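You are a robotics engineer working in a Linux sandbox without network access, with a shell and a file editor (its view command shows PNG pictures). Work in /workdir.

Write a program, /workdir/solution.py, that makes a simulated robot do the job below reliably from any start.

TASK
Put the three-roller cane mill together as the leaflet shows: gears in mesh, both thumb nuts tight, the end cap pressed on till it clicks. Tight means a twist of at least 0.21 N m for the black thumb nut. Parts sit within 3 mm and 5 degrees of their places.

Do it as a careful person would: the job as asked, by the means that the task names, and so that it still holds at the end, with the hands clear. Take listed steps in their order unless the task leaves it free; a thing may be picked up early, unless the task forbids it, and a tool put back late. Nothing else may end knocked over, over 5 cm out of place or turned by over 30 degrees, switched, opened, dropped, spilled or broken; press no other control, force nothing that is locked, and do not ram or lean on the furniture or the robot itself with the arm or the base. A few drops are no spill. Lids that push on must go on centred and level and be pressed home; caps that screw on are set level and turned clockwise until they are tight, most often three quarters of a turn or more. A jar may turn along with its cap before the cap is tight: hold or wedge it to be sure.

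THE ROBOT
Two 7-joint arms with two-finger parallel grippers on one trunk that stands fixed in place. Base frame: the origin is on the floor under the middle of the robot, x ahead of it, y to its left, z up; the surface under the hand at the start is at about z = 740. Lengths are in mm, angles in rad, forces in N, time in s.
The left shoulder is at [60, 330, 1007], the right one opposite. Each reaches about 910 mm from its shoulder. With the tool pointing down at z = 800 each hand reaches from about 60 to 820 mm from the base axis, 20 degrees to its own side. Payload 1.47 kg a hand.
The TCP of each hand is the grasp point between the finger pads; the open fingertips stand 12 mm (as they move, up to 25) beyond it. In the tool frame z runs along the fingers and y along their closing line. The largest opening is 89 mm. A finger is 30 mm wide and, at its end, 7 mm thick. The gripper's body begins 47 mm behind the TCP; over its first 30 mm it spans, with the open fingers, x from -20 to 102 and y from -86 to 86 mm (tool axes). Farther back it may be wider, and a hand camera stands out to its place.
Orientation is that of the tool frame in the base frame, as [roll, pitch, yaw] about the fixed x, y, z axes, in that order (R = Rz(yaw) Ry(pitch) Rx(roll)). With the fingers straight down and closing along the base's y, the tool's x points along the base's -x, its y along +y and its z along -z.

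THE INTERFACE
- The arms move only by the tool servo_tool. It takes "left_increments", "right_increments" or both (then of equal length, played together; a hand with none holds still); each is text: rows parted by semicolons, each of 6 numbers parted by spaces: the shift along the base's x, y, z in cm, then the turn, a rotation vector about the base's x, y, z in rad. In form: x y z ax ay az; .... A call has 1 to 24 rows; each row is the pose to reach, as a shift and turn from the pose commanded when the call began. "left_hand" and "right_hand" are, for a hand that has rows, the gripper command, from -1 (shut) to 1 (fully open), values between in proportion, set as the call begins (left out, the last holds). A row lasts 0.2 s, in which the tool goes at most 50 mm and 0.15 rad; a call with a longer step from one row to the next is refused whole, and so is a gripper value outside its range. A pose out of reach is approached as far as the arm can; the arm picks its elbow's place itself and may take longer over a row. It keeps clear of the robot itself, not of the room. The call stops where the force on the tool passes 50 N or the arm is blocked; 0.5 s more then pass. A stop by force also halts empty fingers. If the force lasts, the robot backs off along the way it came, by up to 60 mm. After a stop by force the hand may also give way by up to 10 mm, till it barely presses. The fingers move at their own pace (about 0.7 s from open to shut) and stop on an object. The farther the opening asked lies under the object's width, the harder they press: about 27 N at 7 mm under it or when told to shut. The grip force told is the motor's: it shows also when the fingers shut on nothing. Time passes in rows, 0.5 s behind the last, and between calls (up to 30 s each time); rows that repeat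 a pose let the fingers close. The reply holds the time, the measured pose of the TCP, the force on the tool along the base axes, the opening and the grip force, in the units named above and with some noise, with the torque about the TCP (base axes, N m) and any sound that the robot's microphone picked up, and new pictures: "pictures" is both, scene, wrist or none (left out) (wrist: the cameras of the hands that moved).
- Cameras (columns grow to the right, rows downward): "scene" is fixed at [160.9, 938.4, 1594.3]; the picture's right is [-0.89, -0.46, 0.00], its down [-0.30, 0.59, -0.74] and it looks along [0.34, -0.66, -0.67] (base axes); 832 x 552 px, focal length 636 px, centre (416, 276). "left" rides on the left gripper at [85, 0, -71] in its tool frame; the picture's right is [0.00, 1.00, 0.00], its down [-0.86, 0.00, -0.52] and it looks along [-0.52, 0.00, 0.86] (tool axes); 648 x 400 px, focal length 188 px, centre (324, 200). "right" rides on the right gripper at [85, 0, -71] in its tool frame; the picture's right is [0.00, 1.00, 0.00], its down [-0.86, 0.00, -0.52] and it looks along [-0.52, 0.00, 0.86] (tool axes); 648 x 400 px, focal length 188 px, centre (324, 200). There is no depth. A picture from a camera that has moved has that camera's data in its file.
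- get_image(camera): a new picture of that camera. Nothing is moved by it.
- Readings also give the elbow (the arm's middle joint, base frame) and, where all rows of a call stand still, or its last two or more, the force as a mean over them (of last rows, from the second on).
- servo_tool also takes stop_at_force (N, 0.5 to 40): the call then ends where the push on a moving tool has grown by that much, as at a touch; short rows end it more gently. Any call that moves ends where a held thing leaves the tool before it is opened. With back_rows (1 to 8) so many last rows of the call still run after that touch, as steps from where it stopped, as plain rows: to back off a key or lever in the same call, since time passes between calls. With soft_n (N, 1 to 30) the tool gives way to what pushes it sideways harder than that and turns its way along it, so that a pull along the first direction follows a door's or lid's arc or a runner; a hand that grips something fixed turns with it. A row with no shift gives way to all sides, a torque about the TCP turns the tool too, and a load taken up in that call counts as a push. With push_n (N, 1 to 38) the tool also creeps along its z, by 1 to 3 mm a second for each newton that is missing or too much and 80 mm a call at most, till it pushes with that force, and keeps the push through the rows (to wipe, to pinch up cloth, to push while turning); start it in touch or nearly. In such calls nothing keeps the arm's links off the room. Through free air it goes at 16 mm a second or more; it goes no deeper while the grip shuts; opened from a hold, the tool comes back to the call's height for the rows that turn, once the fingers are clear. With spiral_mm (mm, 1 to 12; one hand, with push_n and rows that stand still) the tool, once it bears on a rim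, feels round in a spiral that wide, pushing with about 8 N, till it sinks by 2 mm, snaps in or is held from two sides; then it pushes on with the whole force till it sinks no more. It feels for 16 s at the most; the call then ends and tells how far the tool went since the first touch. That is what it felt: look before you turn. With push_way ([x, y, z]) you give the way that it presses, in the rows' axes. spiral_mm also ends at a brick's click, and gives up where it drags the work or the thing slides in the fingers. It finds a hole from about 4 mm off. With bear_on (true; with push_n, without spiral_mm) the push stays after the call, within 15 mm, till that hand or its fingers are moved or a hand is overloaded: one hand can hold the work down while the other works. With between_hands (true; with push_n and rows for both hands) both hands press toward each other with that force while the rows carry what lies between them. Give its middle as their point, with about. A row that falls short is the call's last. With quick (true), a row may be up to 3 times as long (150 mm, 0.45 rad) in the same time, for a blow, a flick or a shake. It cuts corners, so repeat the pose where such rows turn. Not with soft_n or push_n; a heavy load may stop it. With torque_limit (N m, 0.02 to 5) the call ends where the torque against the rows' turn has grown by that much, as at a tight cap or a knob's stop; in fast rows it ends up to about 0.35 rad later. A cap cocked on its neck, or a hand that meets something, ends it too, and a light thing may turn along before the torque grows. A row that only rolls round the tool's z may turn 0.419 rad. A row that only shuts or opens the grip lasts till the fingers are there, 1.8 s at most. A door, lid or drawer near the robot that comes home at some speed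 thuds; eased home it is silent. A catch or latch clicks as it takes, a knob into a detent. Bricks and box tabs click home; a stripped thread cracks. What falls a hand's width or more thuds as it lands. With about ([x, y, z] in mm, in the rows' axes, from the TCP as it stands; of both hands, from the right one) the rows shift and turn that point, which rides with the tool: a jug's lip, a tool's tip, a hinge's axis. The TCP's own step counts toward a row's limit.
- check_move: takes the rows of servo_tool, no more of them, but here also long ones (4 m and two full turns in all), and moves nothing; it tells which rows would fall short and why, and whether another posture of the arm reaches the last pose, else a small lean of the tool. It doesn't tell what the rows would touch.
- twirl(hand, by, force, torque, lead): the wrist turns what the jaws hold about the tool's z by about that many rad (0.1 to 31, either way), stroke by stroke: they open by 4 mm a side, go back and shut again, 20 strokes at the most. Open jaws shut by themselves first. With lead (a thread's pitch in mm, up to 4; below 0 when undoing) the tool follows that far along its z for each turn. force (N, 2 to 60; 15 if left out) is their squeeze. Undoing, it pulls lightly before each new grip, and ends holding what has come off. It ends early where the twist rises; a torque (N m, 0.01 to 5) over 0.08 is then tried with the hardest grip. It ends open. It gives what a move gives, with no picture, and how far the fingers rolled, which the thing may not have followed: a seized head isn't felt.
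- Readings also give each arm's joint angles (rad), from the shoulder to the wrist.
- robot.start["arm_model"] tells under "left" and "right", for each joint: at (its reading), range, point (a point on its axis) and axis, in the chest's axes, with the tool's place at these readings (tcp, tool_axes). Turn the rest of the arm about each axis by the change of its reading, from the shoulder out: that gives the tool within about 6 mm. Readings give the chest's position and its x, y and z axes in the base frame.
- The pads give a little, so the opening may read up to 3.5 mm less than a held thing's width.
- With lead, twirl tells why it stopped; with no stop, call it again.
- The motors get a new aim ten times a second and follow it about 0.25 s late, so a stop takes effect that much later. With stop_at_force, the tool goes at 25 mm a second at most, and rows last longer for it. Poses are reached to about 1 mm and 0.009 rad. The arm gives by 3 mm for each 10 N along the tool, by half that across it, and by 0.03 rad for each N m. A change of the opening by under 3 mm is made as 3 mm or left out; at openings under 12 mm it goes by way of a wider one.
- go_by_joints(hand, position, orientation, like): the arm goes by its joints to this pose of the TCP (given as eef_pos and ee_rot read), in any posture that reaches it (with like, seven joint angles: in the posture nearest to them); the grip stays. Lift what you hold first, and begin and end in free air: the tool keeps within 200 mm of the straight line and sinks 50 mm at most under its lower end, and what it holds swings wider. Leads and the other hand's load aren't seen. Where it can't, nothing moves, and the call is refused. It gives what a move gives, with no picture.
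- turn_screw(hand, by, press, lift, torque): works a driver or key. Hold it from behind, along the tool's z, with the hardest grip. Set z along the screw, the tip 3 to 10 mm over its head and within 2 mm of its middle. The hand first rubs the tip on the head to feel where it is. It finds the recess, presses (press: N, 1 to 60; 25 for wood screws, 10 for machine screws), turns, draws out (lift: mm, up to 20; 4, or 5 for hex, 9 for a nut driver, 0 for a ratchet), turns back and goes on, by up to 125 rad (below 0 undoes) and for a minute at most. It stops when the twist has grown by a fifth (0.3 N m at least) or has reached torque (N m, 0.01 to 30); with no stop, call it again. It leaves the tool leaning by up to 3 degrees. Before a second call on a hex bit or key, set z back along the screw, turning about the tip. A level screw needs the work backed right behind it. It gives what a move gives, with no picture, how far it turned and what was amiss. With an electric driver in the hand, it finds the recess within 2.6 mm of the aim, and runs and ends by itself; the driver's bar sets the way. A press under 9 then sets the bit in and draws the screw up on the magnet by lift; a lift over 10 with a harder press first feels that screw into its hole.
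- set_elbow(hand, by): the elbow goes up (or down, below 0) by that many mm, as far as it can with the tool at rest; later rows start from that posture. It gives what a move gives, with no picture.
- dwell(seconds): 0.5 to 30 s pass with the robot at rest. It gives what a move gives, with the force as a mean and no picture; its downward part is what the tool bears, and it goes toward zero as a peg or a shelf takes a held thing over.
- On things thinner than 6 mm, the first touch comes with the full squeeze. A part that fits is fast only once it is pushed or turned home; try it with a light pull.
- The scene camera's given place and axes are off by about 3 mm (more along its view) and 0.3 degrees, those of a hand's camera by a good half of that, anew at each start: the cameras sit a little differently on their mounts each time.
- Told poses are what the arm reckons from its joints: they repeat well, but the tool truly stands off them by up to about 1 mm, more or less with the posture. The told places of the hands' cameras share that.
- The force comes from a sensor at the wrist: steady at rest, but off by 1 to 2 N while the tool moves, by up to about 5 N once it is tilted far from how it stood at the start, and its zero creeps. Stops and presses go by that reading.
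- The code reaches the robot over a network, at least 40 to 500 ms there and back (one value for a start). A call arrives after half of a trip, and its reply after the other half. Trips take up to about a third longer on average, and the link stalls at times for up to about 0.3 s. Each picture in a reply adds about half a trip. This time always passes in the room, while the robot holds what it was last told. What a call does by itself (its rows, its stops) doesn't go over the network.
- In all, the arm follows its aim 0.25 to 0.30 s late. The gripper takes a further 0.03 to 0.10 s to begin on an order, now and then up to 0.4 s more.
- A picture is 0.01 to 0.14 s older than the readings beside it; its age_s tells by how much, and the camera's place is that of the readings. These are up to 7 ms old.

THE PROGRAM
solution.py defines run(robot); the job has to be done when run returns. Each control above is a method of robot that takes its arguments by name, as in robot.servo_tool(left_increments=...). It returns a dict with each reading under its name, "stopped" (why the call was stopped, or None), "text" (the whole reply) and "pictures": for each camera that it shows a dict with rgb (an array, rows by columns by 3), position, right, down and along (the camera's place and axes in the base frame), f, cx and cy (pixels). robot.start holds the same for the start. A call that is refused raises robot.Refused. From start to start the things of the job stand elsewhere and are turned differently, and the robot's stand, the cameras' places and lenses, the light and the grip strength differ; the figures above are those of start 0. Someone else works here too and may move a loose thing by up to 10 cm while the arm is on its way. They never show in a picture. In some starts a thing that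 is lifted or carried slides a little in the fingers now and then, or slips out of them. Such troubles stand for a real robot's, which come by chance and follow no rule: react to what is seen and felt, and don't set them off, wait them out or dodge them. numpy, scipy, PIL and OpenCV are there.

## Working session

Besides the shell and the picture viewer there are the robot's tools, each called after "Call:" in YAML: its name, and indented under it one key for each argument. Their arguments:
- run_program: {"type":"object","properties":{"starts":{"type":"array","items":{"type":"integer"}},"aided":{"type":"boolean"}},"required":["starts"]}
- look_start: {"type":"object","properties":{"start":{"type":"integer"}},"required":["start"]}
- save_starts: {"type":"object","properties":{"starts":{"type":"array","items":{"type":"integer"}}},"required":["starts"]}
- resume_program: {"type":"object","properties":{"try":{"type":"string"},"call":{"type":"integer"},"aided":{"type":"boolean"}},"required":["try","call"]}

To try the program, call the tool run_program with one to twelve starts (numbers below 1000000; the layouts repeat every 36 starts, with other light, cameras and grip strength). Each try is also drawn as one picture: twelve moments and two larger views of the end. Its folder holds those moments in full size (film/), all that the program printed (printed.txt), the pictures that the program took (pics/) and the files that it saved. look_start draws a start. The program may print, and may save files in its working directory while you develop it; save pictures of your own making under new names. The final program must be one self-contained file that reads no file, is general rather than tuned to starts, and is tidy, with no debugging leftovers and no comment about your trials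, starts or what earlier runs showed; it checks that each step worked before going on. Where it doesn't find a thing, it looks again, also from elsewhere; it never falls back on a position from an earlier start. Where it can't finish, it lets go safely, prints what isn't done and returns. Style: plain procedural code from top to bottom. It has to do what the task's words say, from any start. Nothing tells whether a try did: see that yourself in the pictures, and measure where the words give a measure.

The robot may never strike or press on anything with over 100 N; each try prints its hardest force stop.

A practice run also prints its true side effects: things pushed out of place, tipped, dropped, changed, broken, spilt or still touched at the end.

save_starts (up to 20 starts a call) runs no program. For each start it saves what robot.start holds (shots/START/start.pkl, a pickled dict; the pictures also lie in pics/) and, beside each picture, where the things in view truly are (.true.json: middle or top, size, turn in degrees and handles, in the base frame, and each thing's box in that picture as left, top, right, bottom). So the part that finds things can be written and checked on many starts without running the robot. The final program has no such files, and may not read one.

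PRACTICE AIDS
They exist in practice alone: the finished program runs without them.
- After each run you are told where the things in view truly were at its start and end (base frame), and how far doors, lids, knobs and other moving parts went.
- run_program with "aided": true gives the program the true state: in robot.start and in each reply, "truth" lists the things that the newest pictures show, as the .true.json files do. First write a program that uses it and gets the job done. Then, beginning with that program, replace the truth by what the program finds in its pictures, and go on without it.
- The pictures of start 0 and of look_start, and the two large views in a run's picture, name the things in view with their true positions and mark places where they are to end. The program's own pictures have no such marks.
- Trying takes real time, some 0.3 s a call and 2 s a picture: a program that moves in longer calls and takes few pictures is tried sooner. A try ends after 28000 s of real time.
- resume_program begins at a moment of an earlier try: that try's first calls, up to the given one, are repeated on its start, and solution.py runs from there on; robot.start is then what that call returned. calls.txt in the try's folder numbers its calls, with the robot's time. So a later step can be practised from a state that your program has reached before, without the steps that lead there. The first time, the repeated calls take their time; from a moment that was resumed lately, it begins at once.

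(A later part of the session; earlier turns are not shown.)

```bash
cd /workdir && ls && wc -l src/*.py && cat build.sh && cat lg
```

```text
build.sh
dev.py
gfit.py
lg
lib0.py
lib1.py
mont.py
pics
resume.py
runs
shots
solution.py
src
start0
sub.py
t.py
tfind.py
v
vt.py
   18 src/00_head.py
   37 src/05_dev.py
  157 src/10_geom.py
   91 src/15_shapes.py
  144 src/20_vision.py
   61 src/30_hand.py
  181 src/40_find.py
  192 src/50_move.py
  146 src/60_plan.py
  153 src/70_look.py
  275 src/80_job.py
 1455 total
#!/bin/bash
# build.sh          -> dev solution.py ; build.sh final -> solution.py without dev lines
cd /workdir
if [ "$1" = final ]; then cat $(ls src/*.py | grep -v dev) | grep -v '#DEV$' > solution.py
else cat src/*.py $2 > solution.py; fi
python -c "import ast;ast.parse(open('solution.py').read())" && wc -l solution.py
#!/bin/bash
# lg RUN [pattern] [width]
grep -E "${2:-.}" runs/$1*/log.txt | sed 's/stopped in row \([0-9]*\)[^:]*: the force on the tool changed[^|]*/TOUCH\1/; s/ q \[[^]]*\]//; s/  follow left/L/; s/  follow right/R/; s/, /,/g' | cut -c1-${3:-200}
```

```bash
cd /workdir && cat src/00* src/05* src/10* src/15* src/20*
```

```text
"""Puts the three-roller cane mill together as its leaflet shows.

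The parts are found by fitting their shapes to the wrist cameras' pictures. Each is then picked up,
measured in the fingers, set into its seat by feel and looked at again. Lengths are in mm.
"""
import cv2
import numpy as np
from numpy.linalg import inv, norm
from scipy.spatial.transform import Rotation

HANDS = ('left', 'right')
TABLE = 740.0
FULL_OPENING = 88.8
UP = np.array([0.0, 0.0, 1.0])

NOW = {}      # the robot and its latest reading
ARMS = {}     # per hand: its model, its camera's mount and what it holds
THINGS = []   # what is known to be on the table: kind, pose, and for a fitted part its seat on the bed


import time as _time
_LOG = []
def _fmt(a):
    if isinstance(a, np.ndarray):
        if a.shape == (4, 4):
            return '<%.1f %.1f %.1f|%.1f %.1f %.1f>' % (*a[:3, 3], *np.degrees(Rotation.from_matrix(a[:3, :3]).as_euler('xyz')))
        return str(np.round(a, 2).tolist())
    if isinstance(a, (float, np.floating)): return '%.2f' % a
    return str(a).replace('np.float64', '').replace('np.float32', '')
def note(*a):
    line = '%6.1f #%d ' % (NOW.get('reading', {}).get('clock', 0), NOW.get('calls', 0)) + ' '.join(_fmt(x) for x in a)
    if 'robot' in NOW:
        with open('log.txt', 'a') as f: f.write(line + '\n')
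    _LOG.append(line)

import pickle as _pickle, re as _re
def extra_text():
    t = NOW['reading']['text']
    return ' | '.join(l for l in t.split('\n') if l and not _re.match(r'(clock|left|right|chest|stopped)', l))[:400]
def dev_view(view, hand):
    with open('views.pkl', 'ab') as f:
        _pickle.dump(dict(name=view['name'], hand=hand, opening=gap(hand), held=ARMS[hand]['held'], things=THINGS,
                          mount=ARMS[hand]['mount'], error=ARMS[hand]['mount error']), f)
def dev_draw(tag, view, items, zoom=3, pad=25):
    P = np.vstack([project(view, outline(s, p, view)[0]) for s, p in items] + [np.zeros((0, 2))])
    if not len(P): return
    lo = np.maximum(P.min(0) - pad, 0).astype(int); hi = np.minimum(P.max(0) + pad, view['size']).astype(int)
    im = (255 * (np.clip(view['image'][lo[1]:hi[1], lo[0]:hi[0]], 0, 255) / 255) ** .75).astype(np.uint8)
    z = min(zoom, 740 / im.shape[1], 500 / im.shape[0]); im = cv2.resize(im, None, fx=z, fy=z, interpolation=cv2.INTER_CUBIC)
    for p in P:
        q = np.maximum(np.round((p - lo + .5) * z - .5).astype(int), 0); im[q[1]:q[1] + 1 + (z > 2.5), q[0]:q[0] + 1 + (z > 2.5)] = (0, 255, 255)
    cv2.putText(im, view['name'][:3] + ' ' + tag, (2, 12), 0, .45, (255, 255, 255))
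    cv2.imwrite('fit_%s_%s.jpg' % (view['name'], tag.replace(' ', '_')), im[..., ::-1], [1, 92])
def dev_state():
    with open('state_%03d.pkl' % NOW['calls'], 'wb') as f: _pickle.dump((THINGS, ARMS, NOW['calls'], NOW['reading'] | {'pictures': {}}), f)


# ---------------------------------------------------------------- frames

def rot(vector):
    return cv2.Rodrigues(np.array(vector, float))[0]


def rot_vector(matrix):
    return Rotation.from_matrix(matrix).as_rotvec()


def frame(place=(0, 0, 0), turn=(0, 0, 0)):
    """A 4x4 pose from a place and a rotation vector or matrix."""
    pose = np.eye(4)
    pose[:3, :3] = turn if np.ndim(turn) == 2 else rot(turn)
    pose[:3, 3] = place
    return pose


def upright(x, y, z, yaw=0.0):
    return frame((x, y, z), (0, 0, yaw))


def apply(pose, points):
    return np.asarray(points, float) @ pose[:3, :3].T + pose[:3, 3]


def shifted(pose, by):
    return frame(pose[:3, 3] + by, pose[:3, :3])


def turned(pose, vector, about):
    """The pose turned by a rotation vector about a point."""
    return frame(about) @ frame(turn=vector) @ frame(-np.asarray(about, float)) @ pose


def yaw_of(pose):
    return np.arctan2(pose[1, 0], pose[0, 0])


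def lean_of(pose):
    return np.arccos(np.clip(pose[2, 2], -1, 1))


def wrap(angle, period=2 * np.pi):
    return (angle + period / 2) % period - period / 2


def heading(angle):
    return np.array([np.cos(angle), np.sin(angle), 0.0])


# ---------------------------------------------------------------- solids

def cylinder(radius, z0, z1, stuff=None, x=0.0, edged=True):
    return dict(round=True, stuff=stuff, edged=edged, mid=np.array([x, 0, (z0 + z1) / 2]),
                half=np.array([radius, radius, (z1 - z0) / 2]))


def box(x0, x1, y0, y1, z0, z1, stuff=None, edged=True):
    low, high = np.array([x0, y0, z0], float), np.array([x1, y1, z1], float)
    return dict(round=False, stuff=stuff, edged=edged, mid=(low + high) / 2, half=np.abs(high - low) / 2)


def ring(radius, z, x=0.0, y=0.0):
    a = np.linspace(0, 2 * np.pi, 37)
    return np.c_[x + radius * np.cos(a), y + radius * np.sin(a), np.full(37, z)]


def oblong(half_x, half_y, z, x=0.0, y=0.0):
    corners = np.array([[1, 1], [-1, 1], [-1, -1], [1, -1], [1, 1]]) * [half_x, half_y]
    return np.c_[corners + [x, y], np.full(5, z)]


def solid_lines(solid, eye):
    """The lines along which a solid shows edges to an eye."""
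    (x, y, z), (a, b, c) = solid['mid'], solid['half']
    if solid['round']:
        lines = [ring(a, z - c, x, y), ring(a, z + c, x, y)]
        spread = np.arccos(min(1.0, a / max(np.hypot(eye[0] - x, eye[1] - y), 1e-6)))
        toward = np.arctan2(eye[1] - y, eye[0] - x)
        feet = [[x, y, z - c] + a * heading(toward + s * spread) for s in (-1, 1) if spread]
    else:
        lines = [oblong(a, b, z - c, x, y), oblong(a, b, z + c, x, y)]
        feet = lines[0][:4]
    return lines + [np.array([foot, foot + [0, 0, 2 * c]]) for foot in feet]


def along_lines(lines, spacing):
    """Evenly spread points on polylines, and the lines' directions there."""
    points, ways = [], []
    for line in lines:
        steps = np.diff(line, axis=0)
        lengths = norm(steps, axis=1)
        ends = np.cumsum(lengths)
        count = max(1, int(round(ends[-1] / spacing)))
        at = (np.arange(count) + 0.5) * ends[-1] / count
        k = np.searchsorted(ends, at)
        ways.append(steps[k] / lengths[k, None])
        points.append(line[k + 1] - ways[-1] * (ends[k] - at)[:, None])
    return np.vstack(points), np.vstack(ways)


def entry(solid, eye, rays, grow=0.0):
    """The t at which each line eye + t * ray enters the solid; inf where it misses."""
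    start, half = eye - solid['mid'], solid['half'] + grow
    with np.errstate(all='ignore'):
        a, b = (-half - start) / rays, (half - start) / rays
        near, far = np.maximum.reduce(list(np.minimum(a, b).T)), np.minimum.reduce(list(np.maximum(a, b).T))
        if solid['round']:
            aa, bb = (rays[:, :2] ** 2).sum(1), rays[:, :2] @ start[:2]
            root = np.sqrt(bb * bb - aa * (start[:2] @ start[:2] - half[0] ** 2))
            near, far = np.maximum(near, (-bb - root) / aa), np.minimum(far, (root - bb) / aa)
        return np.where((near < far) & (far > 0), near, np.inf)


def hidden(points, eye, bodies, grow):
    """Which points are hidden from the eye by bodies, each given as (shape, pose)."""
    result, rays = np.zeros(len(points), bool), points - eye
    squares = (rays * rays).sum(1)
    for shape, pose in bodies:
        middle = apply(pose, shape['middle']) - eye
        part = np.clip(rays @ middle / squares, 0, 1)
        near = np.flatnonzero(part * (part * squares - 2 * rays @ middle) + middle @ middle < (shape['radius'] + 3) ** 2)
        if len(near):
            start, turned_rays = (eye - pose[:3, 3]) @ pose[:3, :3], rays[near] @ pose[:3, :3]
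            for solid in shape['solids']:
                result[near] |= entry(solid, start, turned_rays, grow) < 1
    return result


def distance(solids, pose, points):
    """Signed distance from each point to the nearest of the solids."""
    local = apply(inv(pose), points)
    best = np.full(local.shape[:-1], np.inf)
    for solid in solids:
        d = np.abs(local - solid['mid'])
        if solid['round']:
            d = np.stack([np.hypot(d[..., 0], d[..., 1]), d[..., 2]], -1) - solid['half'][1:]
        else:
            d = d - solid['half']
        best = np.minimum(best, norm(np.maximum(d, 0), axis=-1) + np.minimum(d.max(-1), 0))
    return best


def cloud(solids, spacing):
    """Points all over the solids' surfaces."""
    points = []
    for solid in solids:
        half = solid['half']
        grid = np.stack(np.meshgrid(*[np.linspace(-h, h, int(2 * h / spacing) + 2) for h in half]), -1).reshape(-1, 3)
        grid = grid[(np.abs(grid) > half - 1e-6).any(1)]
        if solid['round']:
            grid[:, :2] *= (np.abs(grid[:, :2]).max(1) / (norm(grid[:, :2], axis=1) + 1e-9))[:, None]
        points.append(grid + solid['mid'])
    return np.vstack(points)


# ---------------------------------------------------------------- the parts

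def make_shape(solids, lines=(), bulk=(), rests=(), **facts):
    """A part on its foot: solids and edge lines as they are seen, and further bulk to keep clear of.

    It is looked for by the colour of its first solid, standing or in one of its other rests.
    period is the turn about z after which the part is the same again (0 if it is round).
    """
    points = cloud(list(solids) + list(bulk), 3.0)
    low, high = points.min(0), points.max(0)
    marks = [(s['stuff'], cloud([dict(s, half=s['half'] * 0.8)], s['half'].max() / 3)) for s in solids if s['stuff']]
    return dict(dict(period=0.0, hole=0.0), solids=solids, lines=list(lines), cloud=points, marks=marks, top=high[2],
                middle=(low + high) / 2, radius=norm(high - low) / 2, rests=[np.eye(4), *rests], **facts)


def lying(radius):
    return frame((0, 0, radius), (0, np.pi / 2, 0))


def roller_shape(stuff, square_top, *pin):
    return make_shape([cylinder(22.4, 14.5, 76, stuff), cylinder(8, 0, 14.5), cylinder(8, 76, 102),
                       cylinder(6.3, 102, square_top, 'steel', edged=False), *pin], rests=[lying(22.6)])


def square_shape(top, *pin):
    """The square end of a roller's shaft."""
    return make_shape([box(-5.6, 5.6, -5.6, 5.6, 102, top - 1.3), *pin], [oblong(4.6, 4.6, top)], period=np.pi / 2)


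def gear_shape():
    flank = np.array([[18.9, 5.1, 12], [19.6, 1.7, 12], [24, 1.3, 12], [26.2, 0.4, 12]])
    tooth = np.vstack([flank * [1, -1, 1], flank[::-1]])
    teeth = np.vstack([tooth[1:] @ rot(UP * k * np.pi / 6).T for k in range(12)])
    return make_shape([cylinder(19.5, 0, 12, 'yellow', edged=False)], [teeth, oblong(6.9, 6.9, 12)],
                      [cylinder(27.3, 0, 12)], period=np.pi / 2)


def leaflet_shape():
    """The leaflet leans on its prop, and is known by the red view from above in its corner."""
    sheet = make_shape([box(21, 70, -194, -57, -1, 0, 'red'), box(0, 300, -210.5, 210.5, -1, 0, 'steel')], period=2 * np.pi)
    return dict(sheet, rests=[frame((0, 0, 3), (0, -np.pi / 3, 0))])


SHAFTS, STUDS = (0, -48, 48), (-118, 118)
SHAPES = {
    'bed': make_shape([box(-140, 140, -50, 50, 0, 12, 'red')]
                      + [cylinder(15, 12, 26, 'yellow', x, edged=False) for x in SHAFTS]
                      + [cylinder(4, 18, 116, x=x) for x in STUDS],
                      [ring(15, 26, x) for x in SHAFTS], [box(-86, 86, -43, 43, 12, 24)], period=np.pi),
    'plate': make_shape([box(-135, 135, -20, 20, 0, 14, 'red')],
                        [ring(12.2, 14, x) for x in SHAFTS] + [ring(4.6, 14, x) for x in STUDS], period=np.pi),
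    'leaflet': leaflet_shape(),
    'rack': make_shape([box(-110, 110, -30, 30, 0, 18, 'wood')], [ring(8.3, 18, x) for x in (-80, 0, 80)], period=np.pi),
    'dark roller': roller_shape('dark', 131, cylinder(3.7, 131, 140, edged=False)),
    'pale roller': roller_shape('wood', 119),
    'block': make_shape([box(-22, 22, -20, 20, 0, 10, 'wood')], period=np.pi),
    'crank': make_shape([box(12, 112, -8, 8, 10, 16, 'black'), cylinder(15, 0, 16, 'black'),
                         cylinder(10.5, 16, 62, 'wood', 120, edged=False)], [oblong(6.9, 6.9, 16), ring(8.5, 62, 120)],
                        rests=[frame((0, 0, 1.3), (0, 0.087, 0))], period=2 * np.pi),
    'gear': gear_shape(),
    'bush': make_shape([cylinder(15.1, 13, 22, 'yellow'), cylinder(15.9, 13, 21), cylinder(11, 0, 13)], [ring(8.15, 22)]),
    'nut': make_shape([cylinder(15.7, 4, 15, 'black'), cylinder(11, 0, 4, edged=False)], [ring(4.15, 15)]),
    'cap': make_shape([cylinder(11, 0, 15, 'green')]),
    'pillar': make_shape([cylinder(11.3, 72, 74, 'steel', edged=False), cylinder(11.9, 0.5, 73.2)],
                         [ring(11.3, 74), ring(5.8, 74)], hole=0.4),
}
SQUARES = {'dark roller': square_shape(131, cylinder(3.8, 131, 140)), 'pale roller': square_shape(119)}
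LEAST_LIKENESS = {'bed': 0.45, 'plate': 0.55, 'leaflet': 0.35, 'rack': 0.45, 'dark roller': 0.35, 'pale roller': 0.35,
                  'block': 0.3, 'crank': 0.38, 'gear': 0.26, 'bush': 0.5, 'nut': 0.57, 'cap': 0.5, 'pillar': 0.38}
COUNTS = {'pale roller': 2, 'gear': 3, 'bush': 3, 'nut': 2, 'pillar': 2}

# Mean and spread of each stuff's lightness, redness and yellowness, as logs against the table top's.
COLOURS = {
    'table': ((-0.05, 0.0, 0.0), (0.3, 0.035, 0.04)),
    'red': ((-0.8, 0.62, -0.03), (0.5, 0.2, 0.12)),
    'yellow': ((-0.5, 0.17, 0.8), (0.55, 0.08, 0.27)),
    'wood': ((-0.15, 0.17, 0.22), (0.3, 0.07, 0.08)),
    'dark': ((-0.95, 0.13, 0.1), (0.3, 0.06, 0.1)),
    'black': ((-1.15, -0.06, -0.14), (0.35, 0.06, 0.08)),
    'steel': ((-0.15, -0.04, -0.13), (0.35, 0.04, 0.06)),
    'green': ((-0.6, -0.6, 0.25), (0.5, 0.25, 0.2)),
}

# The leaflet's steps: each part's kind, and where along the bed it goes.
STEPS = [('dark roller', 0), ('pale roller', -48), ('pale roller', 48), *(('pillar', x) for x in STUDS), ('plate', 0),
         *(('bush', x) for x in SHAFTS), *(('nut', x) for x in STUDS), ('gear', -48), ('gear', 48), ('gear', 0),
         ('crank', 0), ('cap', 0)]
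SEAT_HEIGHTS = {'dark roller': 16, 'pale roller': 16, 'pillar': 20, 'plate': 94, 'bush': 95, 'nut': 108,
                'gear': 118, 'crank': 130, 'cap': 146}


# ---------------------------------------------------------------- fitting shapes to pictures

def make_view(picture, hand=None, opening=None):
    """A picture with its camera's pose, corrected by what calibration found."""
    axes = np.c_[picture['right'], picture['down'], picture['along']]
    pose = frame(picture['position'], Rotation.from_matrix(axes).as_matrix())
    view = dict(f=picture['f'], centre=np.array([picture['cx'], picture['cy']]) - 0.5, hand=[],
                image=cv2.GaussianBlur(np.asarray(picture['rgb'], np.float32), (0, 0), 0.6))
    view['size'] = np.array(view['image'].shape[1::-1])
    if hand:
        view['tool'] = pose @ inv(ARMS[hand]['mount'])
        view['hand'] = [(hand_screen(opening), view['tool'])]
        pose = pose @ ARMS[hand]['mount error']
    view.update(pose=pose, back=inv(pose), eye=pose[:3, 3])
    return view


def project(view, points):
    local = apply(view['back'], points)
    return local[..., :2] / np.maximum(local[..., 2:], 1.0) * view['f'] + view['centre']


def in_picture(view, pixels, margin=4):
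    return ((pixels > margin) & (pixels < view['size'] - 1 - margin)).all(-1)


def sample(image, pixels):
    """Values of an image at an array of pixel places."""
    flat = pixels.reshape(-1, 2).astype(np.float32)
    padded = np.zeros((len(flat) // 512 + 1, 512, 2), np.float32)
    padded.reshape(-1, 2)[:len(flat)] = flat
    values = cv2.remap(image, padded, None, cv2.INTER_LINEAR, borderMode=cv2.BORDER_REPLICATE)
    return values.reshape(-1, *image.shape[2:])[:len(flat)].reshape(pixels.shape[:-1] + image.shape[2:])


def edge_field(view):
    """Per pixel, how clear an edge is (0 to 1), as a vector at twice the edge normal's angle."""
    if 'edges' not in view:
        image = np.log(view['image'] + 25)
        gx, gy = (cv2.Sobel(image, cv2.CV_32F, *d, scale=1 / 8) for d in ((1, 0), (0, 1)))
        field = np.dstack([(gx * gx - gy * gy).sum(2), (2 * gx * gy).sum(2)])
        power = norm(field, axis=2, keepdims=True) + 1e-9
        view['edges'] = (field / power * np.sqrt(power) / (np.sqrt(power) + 0.06)).astype(np.float32)
    return view['edges']


def outline(shape, pose, view, others=(), spacing=1.5):
    """The points of a shape's edges that the view should show, and the edges' directions."""
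    eye = apply(inv(pose), view['eye'])
    lines = shape['lines'] + [line for solid in shape['solids'] if solid['edged']
                              for line in solid_lines(solid, eye)]
    points, ways = along_lines(lines, spacing * max(60.0, norm(eye - shape['middle'])) / view['f'])
    points, ways = apply(pose, points), ways @ pose[:3, :3].T
    keep = in_picture(view, project(view, points)) & (apply(view['back'], points)[:, 2] > 15)
    points, ways = points[keep], ways[keep]
    keep = ~hidden(points, view['eye'], [(shape, pose)], -0.25)
    points, ways = points[keep], ways[keep]
    keep = ~hidden(points, view['eye'], list(others) + view['hand'], 0.8)
    return points[keep], ways[keep]


def normals(view, points, ways):
    step = project(view, points + 0.1 * ways) - project(view, points)
    return step[..., ::-1] * [1, -1] / (norm(step, axis=-1, keepdims=True) + 1e-9)


def edge_scores(shape, pose, views, poses, others=(), spacing=2.5):
    """How well the shape's edges, taken as seen at pose, lie on the pictures' edges at each of poses."""
    moves = np.array(poses) @ inv(pose)
    total, count = np.zeros(len(moves)), 0
    for view in views:
        points, ways = outline(shape, pose, view, others, spacing)
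        count += len(points)
        for k in range(0, len(moves) if len(points) else 0, 400):
            turns = moves[k:k + 400, :3, :3].transpose(0, 2, 1)
            moved = points @ turns + moves[k:k + 400, None, :3, 3]
            n = normals(view, moved, ways @ turns)
            field = sample(edge_field(view), project(view, moved))
            agree = field[..., 0] * (n[..., 0] ** 2 - n[..., 1] ** 2) + field[..., 1] * 2 * n[..., 0] * n[..., 1]
            total[k:k + 400] += (agree * np.abs(agree) / (norm(field, axis=-1) + 1e-6)).sum(1)
    return total / max(count, 12)


def steps(reach, step):
    return np.arange(-int(reach / step + 1e-6), int(reach / step + 1e-6) + 1) * step


def search(shape, pose, views, shifts, turns=((0, 0, 0),), others=(), about=None):
    """The best of all shifts and turns of a pose, by edge score."""
    about = apply(pose, shape['middle']) if about is None else about
    poses = np.repeat([turned(pose, turn, about) for turn in turns], len(shifts), axis=0)
    poses[:, :3, 3] += np.tile(shifts, (len(turns), 1))
    scores = edge_scores(shape, pose, views, poses, others)
    return poses[scores.argmax()], scores.max()


def shift_grid(xs, ys, zs=(0.0,), axes=np.eye(3)):
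    return np.stack(np.meshgrid(xs, ys, zs), -1).reshape(-1, 3) @ axes.T


def edge_offsets(view, pixels, normal, reach):
    """How far along each normal the picture's edge lies, and a weight for that."""
    offsets = np.arange(-reach - 1, reach + 1.01, 0.5)
    profile = sample(view['image'], pixels[:, None] + offsets[:, None] * normal[:, None])
    slope = norm(profile[:, 2:] - profile[:, :-2], axis=2)
    peaks = (slope[:, 1:-1] >= slope[:, 2:]) & (slope[:, 1:-1] >= slope[:, :-2])
    best = np.argmax(peaks * slope[:, 1:-1] * np.exp(-0.5 * (offsets[2:-2] / reach) ** 2), 1) + 1
    before, top, after = (slope[np.arange(len(best)), best + k] for k in (-1, 0, 1))
    found = offsets[best + 1] + 0.25 * (before - after) / np.minimum(before - 2 * top + after, -1e-6)
    contrast = top / (profile.mean((1, 2)) + 25)
    weight = np.clip((contrast - 0.04) / 0.12, 0, 1) * np.clip(1 - (found / (reach + 0.3)) ** 2, 0, 1) ** 2
    return np.clip(found, -reach, reach), weight * peaks.any(1)


def refine(shape, pose, views, spread, others=(), axes=np.eye(3), prior=None, reaches=(2.5, 2, 1.5, 1.5, 1, 1)):
    """Moves a pose till the shape's edges lie on the pictures' edges.

    spread tells how far it may be from the prior pose: shifts along and turns about the axes.
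    Returns the pose and the share of the edges that were found.
    """
    prior = pose if prior is None else prior
    stiffness = 1 / (np.array(spread, float) + 1e-5) ** 2
    share = 0.0
    for reach in reaches:
        middle = apply(pose, shape['middle'])
        gap = np.r_[(apply(prior, shape['middle']) - middle) @ axes, rot_vector(prior[:3, :3] @ pose[:3, :3].T) @ axes]
        matrix, vector, weights = np.diag(stiffness), stiffness * gap, [np.zeros(1)]
        for view in views:
            points, ways = outline(shape, pose, view, others)
            if len(points) < 4:
                continue
            pixels, normal = project(view, points), normals(view, points, ways)
            found, weight = edge_offsets(view, pixels, normal, reach)
            motions = [0.01 * a for a in axes.T] + [0.01 * np.cross(a, points - middle) / 100 for a in axes.T]
            rows = np.stack([((project(view, points + m) - pixels) * normal).sum(1) for m in motions], 1)
            rows *= [100, 100, 100, 1e4, 1e4, 1e4]
            matrix, vector = matrix + rows.T @ (rows * weight[:, None]), vector + rows.T @ (weight * found)
            weights.append(weight)
        step = np.linalg.solve(matrix, vector)
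        pose = shifted(turned(pose, axes @ step[3:], middle), axes @ step[:3])
        share = np.concatenate(weights).mean()
    return pose, share
```

```bash
cd /workdir && cat src/30* src/40* src/50*
```

```text
# ---------------------------------------------------------------- the hands

def finger_reach(opening):
    """How far the fingertips stand beyond the TCP; they swing on 55 mm links."""
    return 55 * np.sqrt(1 - ((opening / 2 - 8.93) / 55) ** 2) - 31.85


def hand_screen(opening):
    """The solids of a hand that hide things from its own camera, in the tool frame."""
    tip, solids = finger_reach(opening), [box(-24, 24, -50, 50, -150, -47)]
    for s in (1, -1):
        y = s * opening / 2
        solids += [box(-14.5, 15, y, y + s * 7.6, tip - 38, tip),
                   box(-12, 12, y, y + s * 12, tip - 45, tip - 14),
                   box(-18, 18, y + s * 4, y + s * 33, tip - 90, tip - 34)]
    return dict(solids=solids, middle=np.array([0, 0, -50]), radius=120)


def finger_edges(opening):
    tip, lines = finger_reach(opening), []
    for s in (1, -1):
        y = s * (opening / 2 + 0.08)
        lines += [[[11, y, tip], [-11, y, tip]], [[-14.34, y, tip - 4], [-14.34, y, tip - 30]],
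                  [[15, y + s, tip], [15, y + s * 5.5, tip]],
                  [[15, y + s * 7.55, tip - 4], [15, y + s * 7.55, tip - 13]]]
    return dict(solids=[], lines=[np.array(line) for line in lines], middle=np.zeros(3), radius=0)


def calibrate(hand, reading):
    """Finds from the open fingers in its picture how far a hand's camera stands off its told place."""
    told = make_view(reading['pictures'][hand])
    tool, axes = tool_pose(reading, hand), told['pose'][:3, :3]
    shape = finger_edges(reading[hand + '_opening'])
    pose, _ = search(shape, tool, [told], shift_grid(steps(6, 0.75), steps(6, 0.75), steps(15, 1.5), axes))
    pose, share = refine(shape, pose, [told], [3, 3, 6, 0, 0, 0], axes=axes)
    ARMS[hand]['mount'] = inv(tool) @ told['pose']
    ARMS[hand]['mount error'] = frame((tool[:3, 3] - pose[:3, 3]) @ axes)
    return share > 0.55


def tool_pose(reading, hand):
    return frame(reading[hand + '_eef_pos'], Rotation.from_euler('xyz', reading[hand + '_ee_rot']).as_matrix())


def hand_cloud(opening):
    """Points all over a hand, in the tool frame."""
    tip, fingers, links = finger_reach(opening) + 1, [], []
    for s in (1, -1):
        y = s * opening / 2
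        fingers += [box(-15, 15, y, y + s * 8, tip - 14, tip)]
        links += [box(-15, 15, y, y + s * 13, tip - 45, tip - 13), box(-18, 18, y, y + s * 42, tip - 70, tip - 33)]
    body = [box(-24, 24, -66, 66, -77, -44), box(20, 85, -8, 8, -125, -75), box(65, 110, -18, 18, -115, -54)]
    wrist = [box(-40, 40, -66, 66, -150, -77), cylinder(52, -300, -150)]
    return np.vstack([cloud(fingers, 4.5), cloud(links + body, 9), cloud(wrist, 16)])


def hand_turn(yaw, tilt=0.0):
    """The fingers point down, or by tilt toward yaw; the camera is on the side of yaw."""
    return rot(UP * yaw) @ rot((0, -tilt, 0)) @ np.diag([1.0, -1, -1])


# ---------------------------------------------------------------- finding things

PLAN_STEP = 3.0
PLAN = np.stack(np.meshgrid(np.arange(205, 960, PLAN_STEP), np.arange(-450, 900, PLAN_STEP), [TABLE], indexing='ij'), -1)[:, :, 0]


def bodies(*but):
    return [(SHAPES[t['kind']], t['pose']) for t in THINGS if not any(t is b for b in but)]


def loose():
    return [thing for thing in THINGS if thing['kind'] != 'bed' and 'seat' not in thing]


def the_bed():
    return next(thing for thing in THINGS if thing['kind'] == 'bed')


def forget(thing):
    THINGS[:] = [kept for kept in THINGS if kept is not thing]


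def seen(view, points, others):
    """Which of the points the view shows."""
    result = in_picture(view, project(view, points)) & (apply(view['back'], points)[:, 2] > 15)
    result[result] = ~hidden(points[result], view['eye'], view['hand'] + others, 1.5)
    return result


def stuff_maps(view):
    """For each stuff, how likely it is at each pixel."""
    if 'stuffs' not in view:
        image = np.log(view['image'] + 6)
        spots = shift_grid(np.arange(300, 800, 12), np.arange(-300, 750, 12), [TABLE])
        spots = spots[seen(view, spots, bodies())]
        spots = spots[np.argsort(norm(spots - view['eye'], axis=1))[:1200]]
        r, g, b = np.moveaxis(image - np.median(sample(image, project(view, spots)), 0), 2, 0)
        colour = np.dstack([(r + g + b) / 3, r - g, g - b])
        odds = {stuff: (1 + (((colour - np.float32(mean)) / np.float32(spread)) ** 2).sum(2) / 6) ** -5
                for stuff, (mean, spread) in COLOURS.items()}
        total = sum(odds.values()) + 1e-4
        view['stuffs'] = {stuff: odds[stuff] / total for stuff in odds}
    return view['stuffs']


def plan_of(views, stuff, height):
    """A plan of the table that tells where the views agree on a stuff at a height."""
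    total, weights = 0.0, 0.02
    for view in views:
        if 'worth' not in view:
            pixels = np.stack(np.meshgrid(*[np.arange(1.5, n, 4) for n in view['size']]), -1)
            rays = np.dstack([(pixels - view['centre']) / view['f'], np.ones(pixels.shape[:2])]) @ view['pose'][:3, :3].T
            free = ~hidden(view['eye'] + 300 * rays.reshape(-1, 3), view['eye'], view['hand'], 3)
            worth = free.reshape(rays.shape[:2]) * np.maximum(0, -rays[..., 2] / norm(rays, axis=2)) ** 3
            view['worth'] = cv2.resize(worth.astype(np.float32), tuple(view['size']))
        lens = np.array([[view['f'], 0, view['centre'][0]], [0, view['f'], view['centre'][1]], [0, 0, 1]])
        cells = np.array([[0, PLAN_STEP, PLAN[0, 0, 0]], [PLAN_STEP, 0, PLAN[0, 0, 1]], [0, 0, TABLE + height], [0, 0, 1]])
        both = cv2.warpPerspective(np.dstack([stuff_maps(view)[stuff] * view['worth'], view['worth']]),
                                   lens @ view['back'][:3] @ cells, PLAN.shape[1::-1],
                                   flags=cv2.INTER_LINEAR | cv2.WARP_INVERSE_MAP)
        total, weights = total + both[..., 0], weights + both[..., 1]
    return total / weights


def height_map(*but):
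    """How high things stand on the plan, in cells of half its step."""
    heights = np.zeros(2 * np.array(PLAN.shape[:2]), np.float32)
    for thing in THINGS:
        if not any(thing is other for other in but):
            points = apply(thing['pose'], SHAPES[thing['kind']]['cloud'])
            np.maximum.at(heights, cells_of(points), points[:, 2] - TABLE)
    return cv2.morphologyEx(heights, cv2.MORPH_CLOSE, np.ones((3, 3), np.uint8))


def cells_of(points):
    return tuple(np.clip(np.rint((points[..., k] - PLAN[0, 0, k]) * (2 / PLAN_STEP)).astype(int), 0, 2 * PLAN.shape[k] - 1)
                 for k in (0, 1))


def guesses(shape, rest, views):
    """Rough poses in which a shape, in one of its rests, covers patches of its own colour."""
    stuff = shape['marks'][0][0]
    patches = [apply(rest, cloud([solid], 4.0)) for solid in shape['solids'] if solid['stuff'] == stuff]
    centre = patches[0].mean(0) * [1, 1, 0]
    heights = {round(h / 4) * 4 for h in np.percentile(patches[0][:, 2], (35, 80))}
    free = height_map()[::2, ::2] == 0
    plan = np.mean([plan_of(views, stuff, height) for height in heights], 0) * free
    period = shape['period'] if rest[2, 2] > 0.9 else 2 * np.pi
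    yaws = np.arange(0, period - 0.01, np.pi / 12) if period > 2 else [0.0]
    half = int(norm((np.vstack(patches) - centre)[:, :2], axis=1).max() / PLAN_STEP) + 7
    plan, fits = np.pad(plan, half, 'edge'), []
    for yaw in yaws:
        inside, hole = np.zeros((2, 2 * half + 1, 2 * half + 1), np.float32)
        for patch in patches:
            cells = ((patch - centre) @ rot(UP * yaw).T)[:, 1::-1] / PLAN_STEP + half
            cv2.fillConvexPoly(inside, cv2.convexHull(np.rint(cells).astype(np.int32)), 1)
        around = cv2.dilate(inside, np.ones((9, 9))) - inside
        hole[half, half] = shape['hole']
        pattern = inside / inside.sum() - (1.6 if stuff == 'black' else 0.5) * around / around.sum() - hole
        fits.append(cv2.matchTemplate(plan, pattern, cv2.TM_CCORR))
    fit = np.max(fits, 0) * free
    poses, first = [], fit.max()
    for _ in range(7 if half < 20 else 4):
        peak = np.unravel_index(fit.argmax(), fit.shape)
        if fit[peak] < max(0.06, 0.3 * first):
            break
        yaw = yaws[np.argmax([f[peak] for f in fits])]
        poses += [frame(PLAN[peak], UP * (yaw + flip)) @ frame(-centre) @ rest
                  for flip in ((0, np.pi) if period > 4 else (0,))]
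        fit[norm(PLAN - PLAN[peak], axis=2) < max(25, half * PLAN_STEP * 0.6)] = 0
    return poses


def best_views(shape, pose, views, others, count):
    """Those of the views that show a shape best."""
    marks = apply(pose, shape['marks'][0][1])
    worth = np.array([seen(view, marks, others).mean() / norm(view['eye'] - marks.mean(0)) for view in views])
    return [views[k] for k in np.argsort(-worth)[:count] if worth[k] > 0.3 * worth.max()]


def colour_match(shape, pose, views, others):
    """How well the colours bear out a shape at a pose, from 0 to 1; None if it is out of sight."""
    chances = []
    for stuff, marks in shape['marks']:
        marks = apply(pose, marks)
        values = [sample(stuff_maps(view)[stuff], project(view, marks[seen(view, marks, others)])) for view in views]
        if sum(map(len, values)) > 0.3 * len(marks):
            chances.append(np.concatenate(values).mean())
        elif not chances:
            return None
    return chances[0] * (0.5 + 0.5 * np.mean(chances[1:] or [1]))


def likeness(shape, pose, views, others):
    """How well colours and edges bear out a shape at a pose: about 0.5 if it is there, near 0 if not."""
    edges = edge_scores(shape, pose, views, [pose], others)[0]
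    return np.sqrt((colour_match(shape, pose, views, others) or 0) * max(0, edges))


def settle(shape, pose, views, others, reach=9.0, swing=0.15):
    """Fits a thing that rests on the table, from a pose that is up to reach and swing off."""
    standing = lean_of(pose) < 0.3
    free = shape['period'] > 0 or not standing
    about = apply(pose, shape['marks'][0][1].mean(0))
    step = min(norm(view['eye'] - about) for view in views) / 130
    length = norm(apply(pose, shape['cloud'][::7]) - about, axis=1).max()
    swing = np.pi / 4 if 0 < shape['period'] < 2 else swing
    turns = np.outer(steps(swing * free, 1.5 * step / length), UP)
    pose, _ = search(shape, pose, views, shift_grid(steps(reach, step), steps(reach, step)), turns, others, about)
    along = pose[:3, 0] if standing or pose[2, 0] > 0 else pose[:3, 2]
    axes = rot(UP * np.arctan2(along[1], along[0]))
    tips = len(shape['rests']) > 1 and free
    return refine(shape, pose, views, [5, 5, 1.5 if tips else 0.5, 0, 0.03 * tips, 0.1 * free], others, axes)[0]


def clashes(shape, pose, others):
    points = apply(pose, np.vstack([marks for _, marks in shape['marks']]))
    return any((distance(other['solids'], at, points) < -0.5).mean() > 0.08 for other, at in others)


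def find(kind, views):
    """Adds to THINGS those of a kind that are missing there and that the views show."""
    shape, others, found = SHAPES[kind], bodies(), []
    for rest in shape['rests']:
        for pose in guesses(shape, rest, views):
            chosen = best_views(shape, pose, views, others, 3)
            if chosen and not clashes(shape, pose, others):
                pose = settle(shape, pose, chosen, others)
                found.append((likeness(shape, pose, chosen, others), pose))
    note('find', kind, [(round(s, 2), p[:3, 3].round().tolist()) for s, p in sorted(found, key=lambda f: -f[0])[:5]])  #DEV
    for score, pose in sorted(found, key=lambda f: -f[0]):
        if score > LEAST_LIKENESS[kind] and lacking(kind) and not clashes(shape, pose, bodies()):
            THINGS.append(dict(kind=kind, pose=pose))
            THINGS[-1]['score'] = score  #DEV


def lacking(kind):
    known = THINGS + [arm['held'] for arm in ARMS.values() if arm.get('held')]
    return COUNTS.get(kind, 1) - sum(thing['kind'] == kind for thing in known)


# ---------------------------------------------------------------- moving the arms

def learn_arm(hand, start):
    model, chest = start['arm_model'][hand], np.array(start['chest position'])
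    axes = np.array(model['axis'], float)
    ARMS[hand] = dict(at=np.array(model['at']), limits=np.array(model['range']), points=model['point'] + chest,
                      axes=axes / norm(axes, axis=1, keepdims=True), held=None,
                      tool=frame(model['tcp'] + chest, np.array(model['tool_axes']).T))
    ARMS[hand]['shoulder'] = ARMS[hand]['points'][0]


def forward(hand, joints):
    """The tool's poses for rows of joint angles, and the joints' places and axes."""
    arm, places, axes = ARMS[hand], [], []
    poses = np.tile(np.eye(4), (len(joints), 1, 1))
    for point, axis, angles in zip(arm['points'], arm['axes'], (joints - arm['at']).T):
        places.append(poses[:, :3, :3] @ point + poses[:, :3, 3])
        axes.append(poses[:, :3, :3] @ axis)
        step = np.tile(np.eye(4), (len(joints), 1, 1))
        step[:, :3, :3] = Rotation.from_rotvec(np.outer(angles, axis)).as_matrix()
        step[:, :3, 3] = point - step[:, :3, :3] @ point
        poses = poses @ step
    return poses @ arm['tool'], np.stack(places, 1), np.stack(axes, 1)


def solve_joints(hand, poses):
    """Joint angles for tool poses, with the elbow straight above the arm; nan where there are none."""
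    arm, poses = ARMS[hand], np.array(poses)
    way = poses[:, :3, 3] - 247 * poses[:, :3, 2] - arm['shoulder']
    joints = np.tile([0, 0.3, 0, 1.5, 0, 1.2, 0], (len(poses), 1))
    joints[:, 0] = np.arctan2(way[:, 1], way[:, 0]) * arm['axes'][0, 2]
    now, _, axes = forward(hand, joints)
    twist = now[:, :3, :3].transpose(0, 2, 1) @ poses[:, :3, :3]
    joints[:, 6] = np.arctan2(twist[:, 1, 0] - twist[:, 0, 1], twist[:, 0, 0] + twist[:, 1, 1]) * (axes[0, 6] @ now[0, :3, 2])
    for _ in range(16):
        now, places, axes = forward(hand, joints)
        error = np.c_[(poses - now)[:, :3, 3] / 300, np.cross(now[:, :3, :3], poses[:, :3, :3], axis=1).sum(2) / 2]
        moves = np.concatenate([np.cross(axes, now[:, None, :3, 3] - places) / 300, axes], 2)
        moves[:, 2] = 0
        change = (moves @ np.linalg.solve(moves.transpose(0, 2, 1) @ moves + 2e-3 * np.eye(6), error[..., None]))[..., 0]
        joints += change / np.maximum(1, np.abs(change).max(1, keepdims=True) / 0.4)
        joints[:, :6] = np.clip(joints[:, :6], arm['limits'][:6, 0] + 0.04, arm['limits'][:6, 1] - 0.04)
    joints[:, 6] = wrap(joints[:, 6])
    joints[np.abs(error).max(1) > 3e-3] = np.nan
    return joints


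def spare_reach(hand, poses):
    """How much farther from the shoulder the wrist could be."""
    way, along = poses[..., :3, 3] - 247 * poses[..., :3, 2] - ARMS[hand]['shoulder'], poses[..., :3, 2]
    ahead = (way * along).sum(-1)
    return 642 - np.hypot(np.sqrt((way * way).sum(-1) - ahead ** 2) - 76, ahead)


def raised(hand, pose, height):
    """The pose at another height, drawn toward the shoulder as far as the arm's reach demands."""
    pose = shifted(pose, UP * (height - pose[2, 3]))
    inward = (ARMS[hand]['shoulder'] - pose[:3, 3]) * [1, 1, 0]
    for _ in range(100):
        if spare_reach(hand, pose) < 0:
            pose = shifted(pose, 3 * inward / norm(inward))
    return pose


def grown(heights, margin):
    size = 2 * round(margin * 2 / PLAN_STEP) + 1
    return cv2.dilate(heights, cv2.getStructuringElement(cv2.MORPH_ELLIPSE, (size, size)))


def wary_heights():
    """Heights to keep above in free air, which allow for loose parts having been moved."""
    parts = [thing for thing in loose() if thing['kind'] != 'leaflet']
    return np.maximum(grown(height_map(), 20), cv2.dilate(height_map(*(t for t in THINGS if not any(t is p for p in parts))), np.ones((141, 141))))


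def clearance(points, poses, heights):
    """For each pose, how high the points that ride with it stay over a height map."""
    result = []
    for k in range(0, len(poses), 100):
        some = np.array(poses[k:k + 100])
        moved = points @ some[:, :3, :3].transpose(0, 2, 1) + some[:, None, :3, 3]
        result.append((moved[..., 2] - TABLE - heights[cells_of(moved)]).min(1))
    return np.concatenate(result)


def act(control, **arguments):
    NOW['reading'] = getattr(NOW['robot'], control)(**arguments)
    NOW['calls'] = NOW.get('calls', 0) + 1  #DEV
    return NOW['reading']


def tool(hand):
    return tool_pose(NOW['reading'], hand)


def gap(hand):
    return NOW['reading'][hand + '_opening']


def laden_cloud(hand):
    """Points all over a hand and what it holds."""
    held = ARMS[hand]['held']
    return np.vstack([hand_cloud(gap(hand))] + ([apply(held['grip'], SHAPES[held['kind']]['cloud'][::3])] if held else []))


def follow(hand, poses, step=45.0, opening=None, **options):
    """Leads the tool through poses, step mm a row at the most. Returns why it was stopped, or None."""
    path = [tool(hand)]
    for pose in poses:
        last = path[-1]
        shift, turn = (pose - last)[:3, 3], rot_vector(pose[:3, :3] @ last[:3, :3].T)
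        count = int(max(norm(shift) / step, norm(turn) / 0.125)) + 1
        path += [frame(last[:3, 3] + shift * k / count, rot(turn * k / count) @ last[:3, :3]) for k in range(1, count + 1)]
    if opening is not None:
        options[hand + '_hand'] = float(np.clip(2 * opening / FULL_OPENING - 1, -1, 1))
    for k in range(0, len(path) - 1, 24):
        rows = [np.r_[(pose - path[k])[:3, 3] / 10, rot_vector(pose[:3, :3] @ path[k][:3, :3].T)] for pose in path[k + 1:k + 25]]
        options[hand + '_increments'] = '; '.join(' '.join('%.4f' % value for value in row) for row in rows)
        stopped = act('servo_tool', **options)['stopped']
        if stopped:
            break
    note('  follow', hand, len(path) - 1, tool(hand), 'err', (tool(hand) - path[-1])[:3, 3], 'F', NOW['reading'][hand + '_force'], 'op', gap(hand), NOW['reading'][hand + '_gripper_force'], 'q', np.round(NOW['reading'][hand + '_joint angles'], 1), stopped or '', extra_text())  #DEV
    return stopped


def set_fingers(hand, opening):
    follow(hand, [tool(hand)], opening=opening)


def travel(hand, goal, opening=None):
    """Goes up, across at a height that clears everything, and down to a pose in free air."""
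    start, points = tool(hand), laden_cloud(hand)
    if opening is not None:
        points = np.vstack([points, hand_cloud(opening)])
    heights = wary_heights()
    for level in np.arange(min(start[2, 3], goal[2, 3]), 1200, 20):
        legs = [[raised(hand, pose, z) for z in np.linspace(pose[2, 3], level, int((level - pose[2, 3]) / 45) + 2)]
                if level > pose[2, 3] else [pose] for pose in (start, goal)]
        ends = solve_joints(hand, [legs[0][-1], legs[1][-1]])
        if np.isnan(ends).any():
            continue
        roll = NOW['reading'][hand + '_joint angles'][6]
        ends[0, 6] = roll + wrap(ends[0, 6] - roll)
        across = forward(hand, np.linspace(*ends, 41))[0]
        if clearance(points, across, heights).min() > 15:
            break
    else:
        raise RuntimeError('the %s arm finds no way' % hand)
    moves = np.diff(across, axis=0)
    count = int(40 * max(norm(moves[:, :3, 3], axis=1).max() / 44, norm(moves[:, :3, :3], axis=(1, 2)).max() / 0.17)) + 1
    across = list(forward(hand, np.linspace(*ends, count + 1))[0][1:-1])
    up = legs[0][1:] + legs[0][1:][-1:]
    down = legs[1][1:][-1:] + legs[1][::-1] + [goal]
    if follow(hand, up + across + down, opening=opening):
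        raise RuntimeError('the %s arm was stopped on its way' % hand)
    if not arrived(hand, goal):
        raise RuntimeError('the %s arm fell short' % hand)


def arrived(hand, goal):
    miss = inv(goal) @ tool(hand)
    return norm(miss[:3, 3]) < 5 and norm(rot_vector(miss[:3, :3])) < 0.04


def look(hand):
    picture = NOW['robot'].get_image(camera=hand)['pictures'][hand]
    NOW['calls'] = NOW.get('calls', 0) + 1  #DEV
    view = make_view(picture, hand, gap(hand))
    view['name'] = '%03d_%s' % (NOW['calls'], hand)  #DEV
    held = ARMS[hand]['held']
    if held:
        view['hand'].append((SHAPES[held['kind']], view['tool'] @ held['grip']))
    dev_view(view, hand)  #DEV
    return view


def outward(hand, place):
    way = place - ARMS[hand]['shoulder']
    return np.arctan2(way[1], way[0])


def park(hand):
    side = np.sign(ARMS[hand]['shoulder'][1])
    place = ARMS[hand]['shoulder'] + [290, 200 * side, 60]
    if norm(tool(hand)[:3, 3] - place) > 30:
        travel(hand, frame(place, hand_turn(outward(hand, place))))


def other(hand):
    return HANDS[hand == 'left']
```

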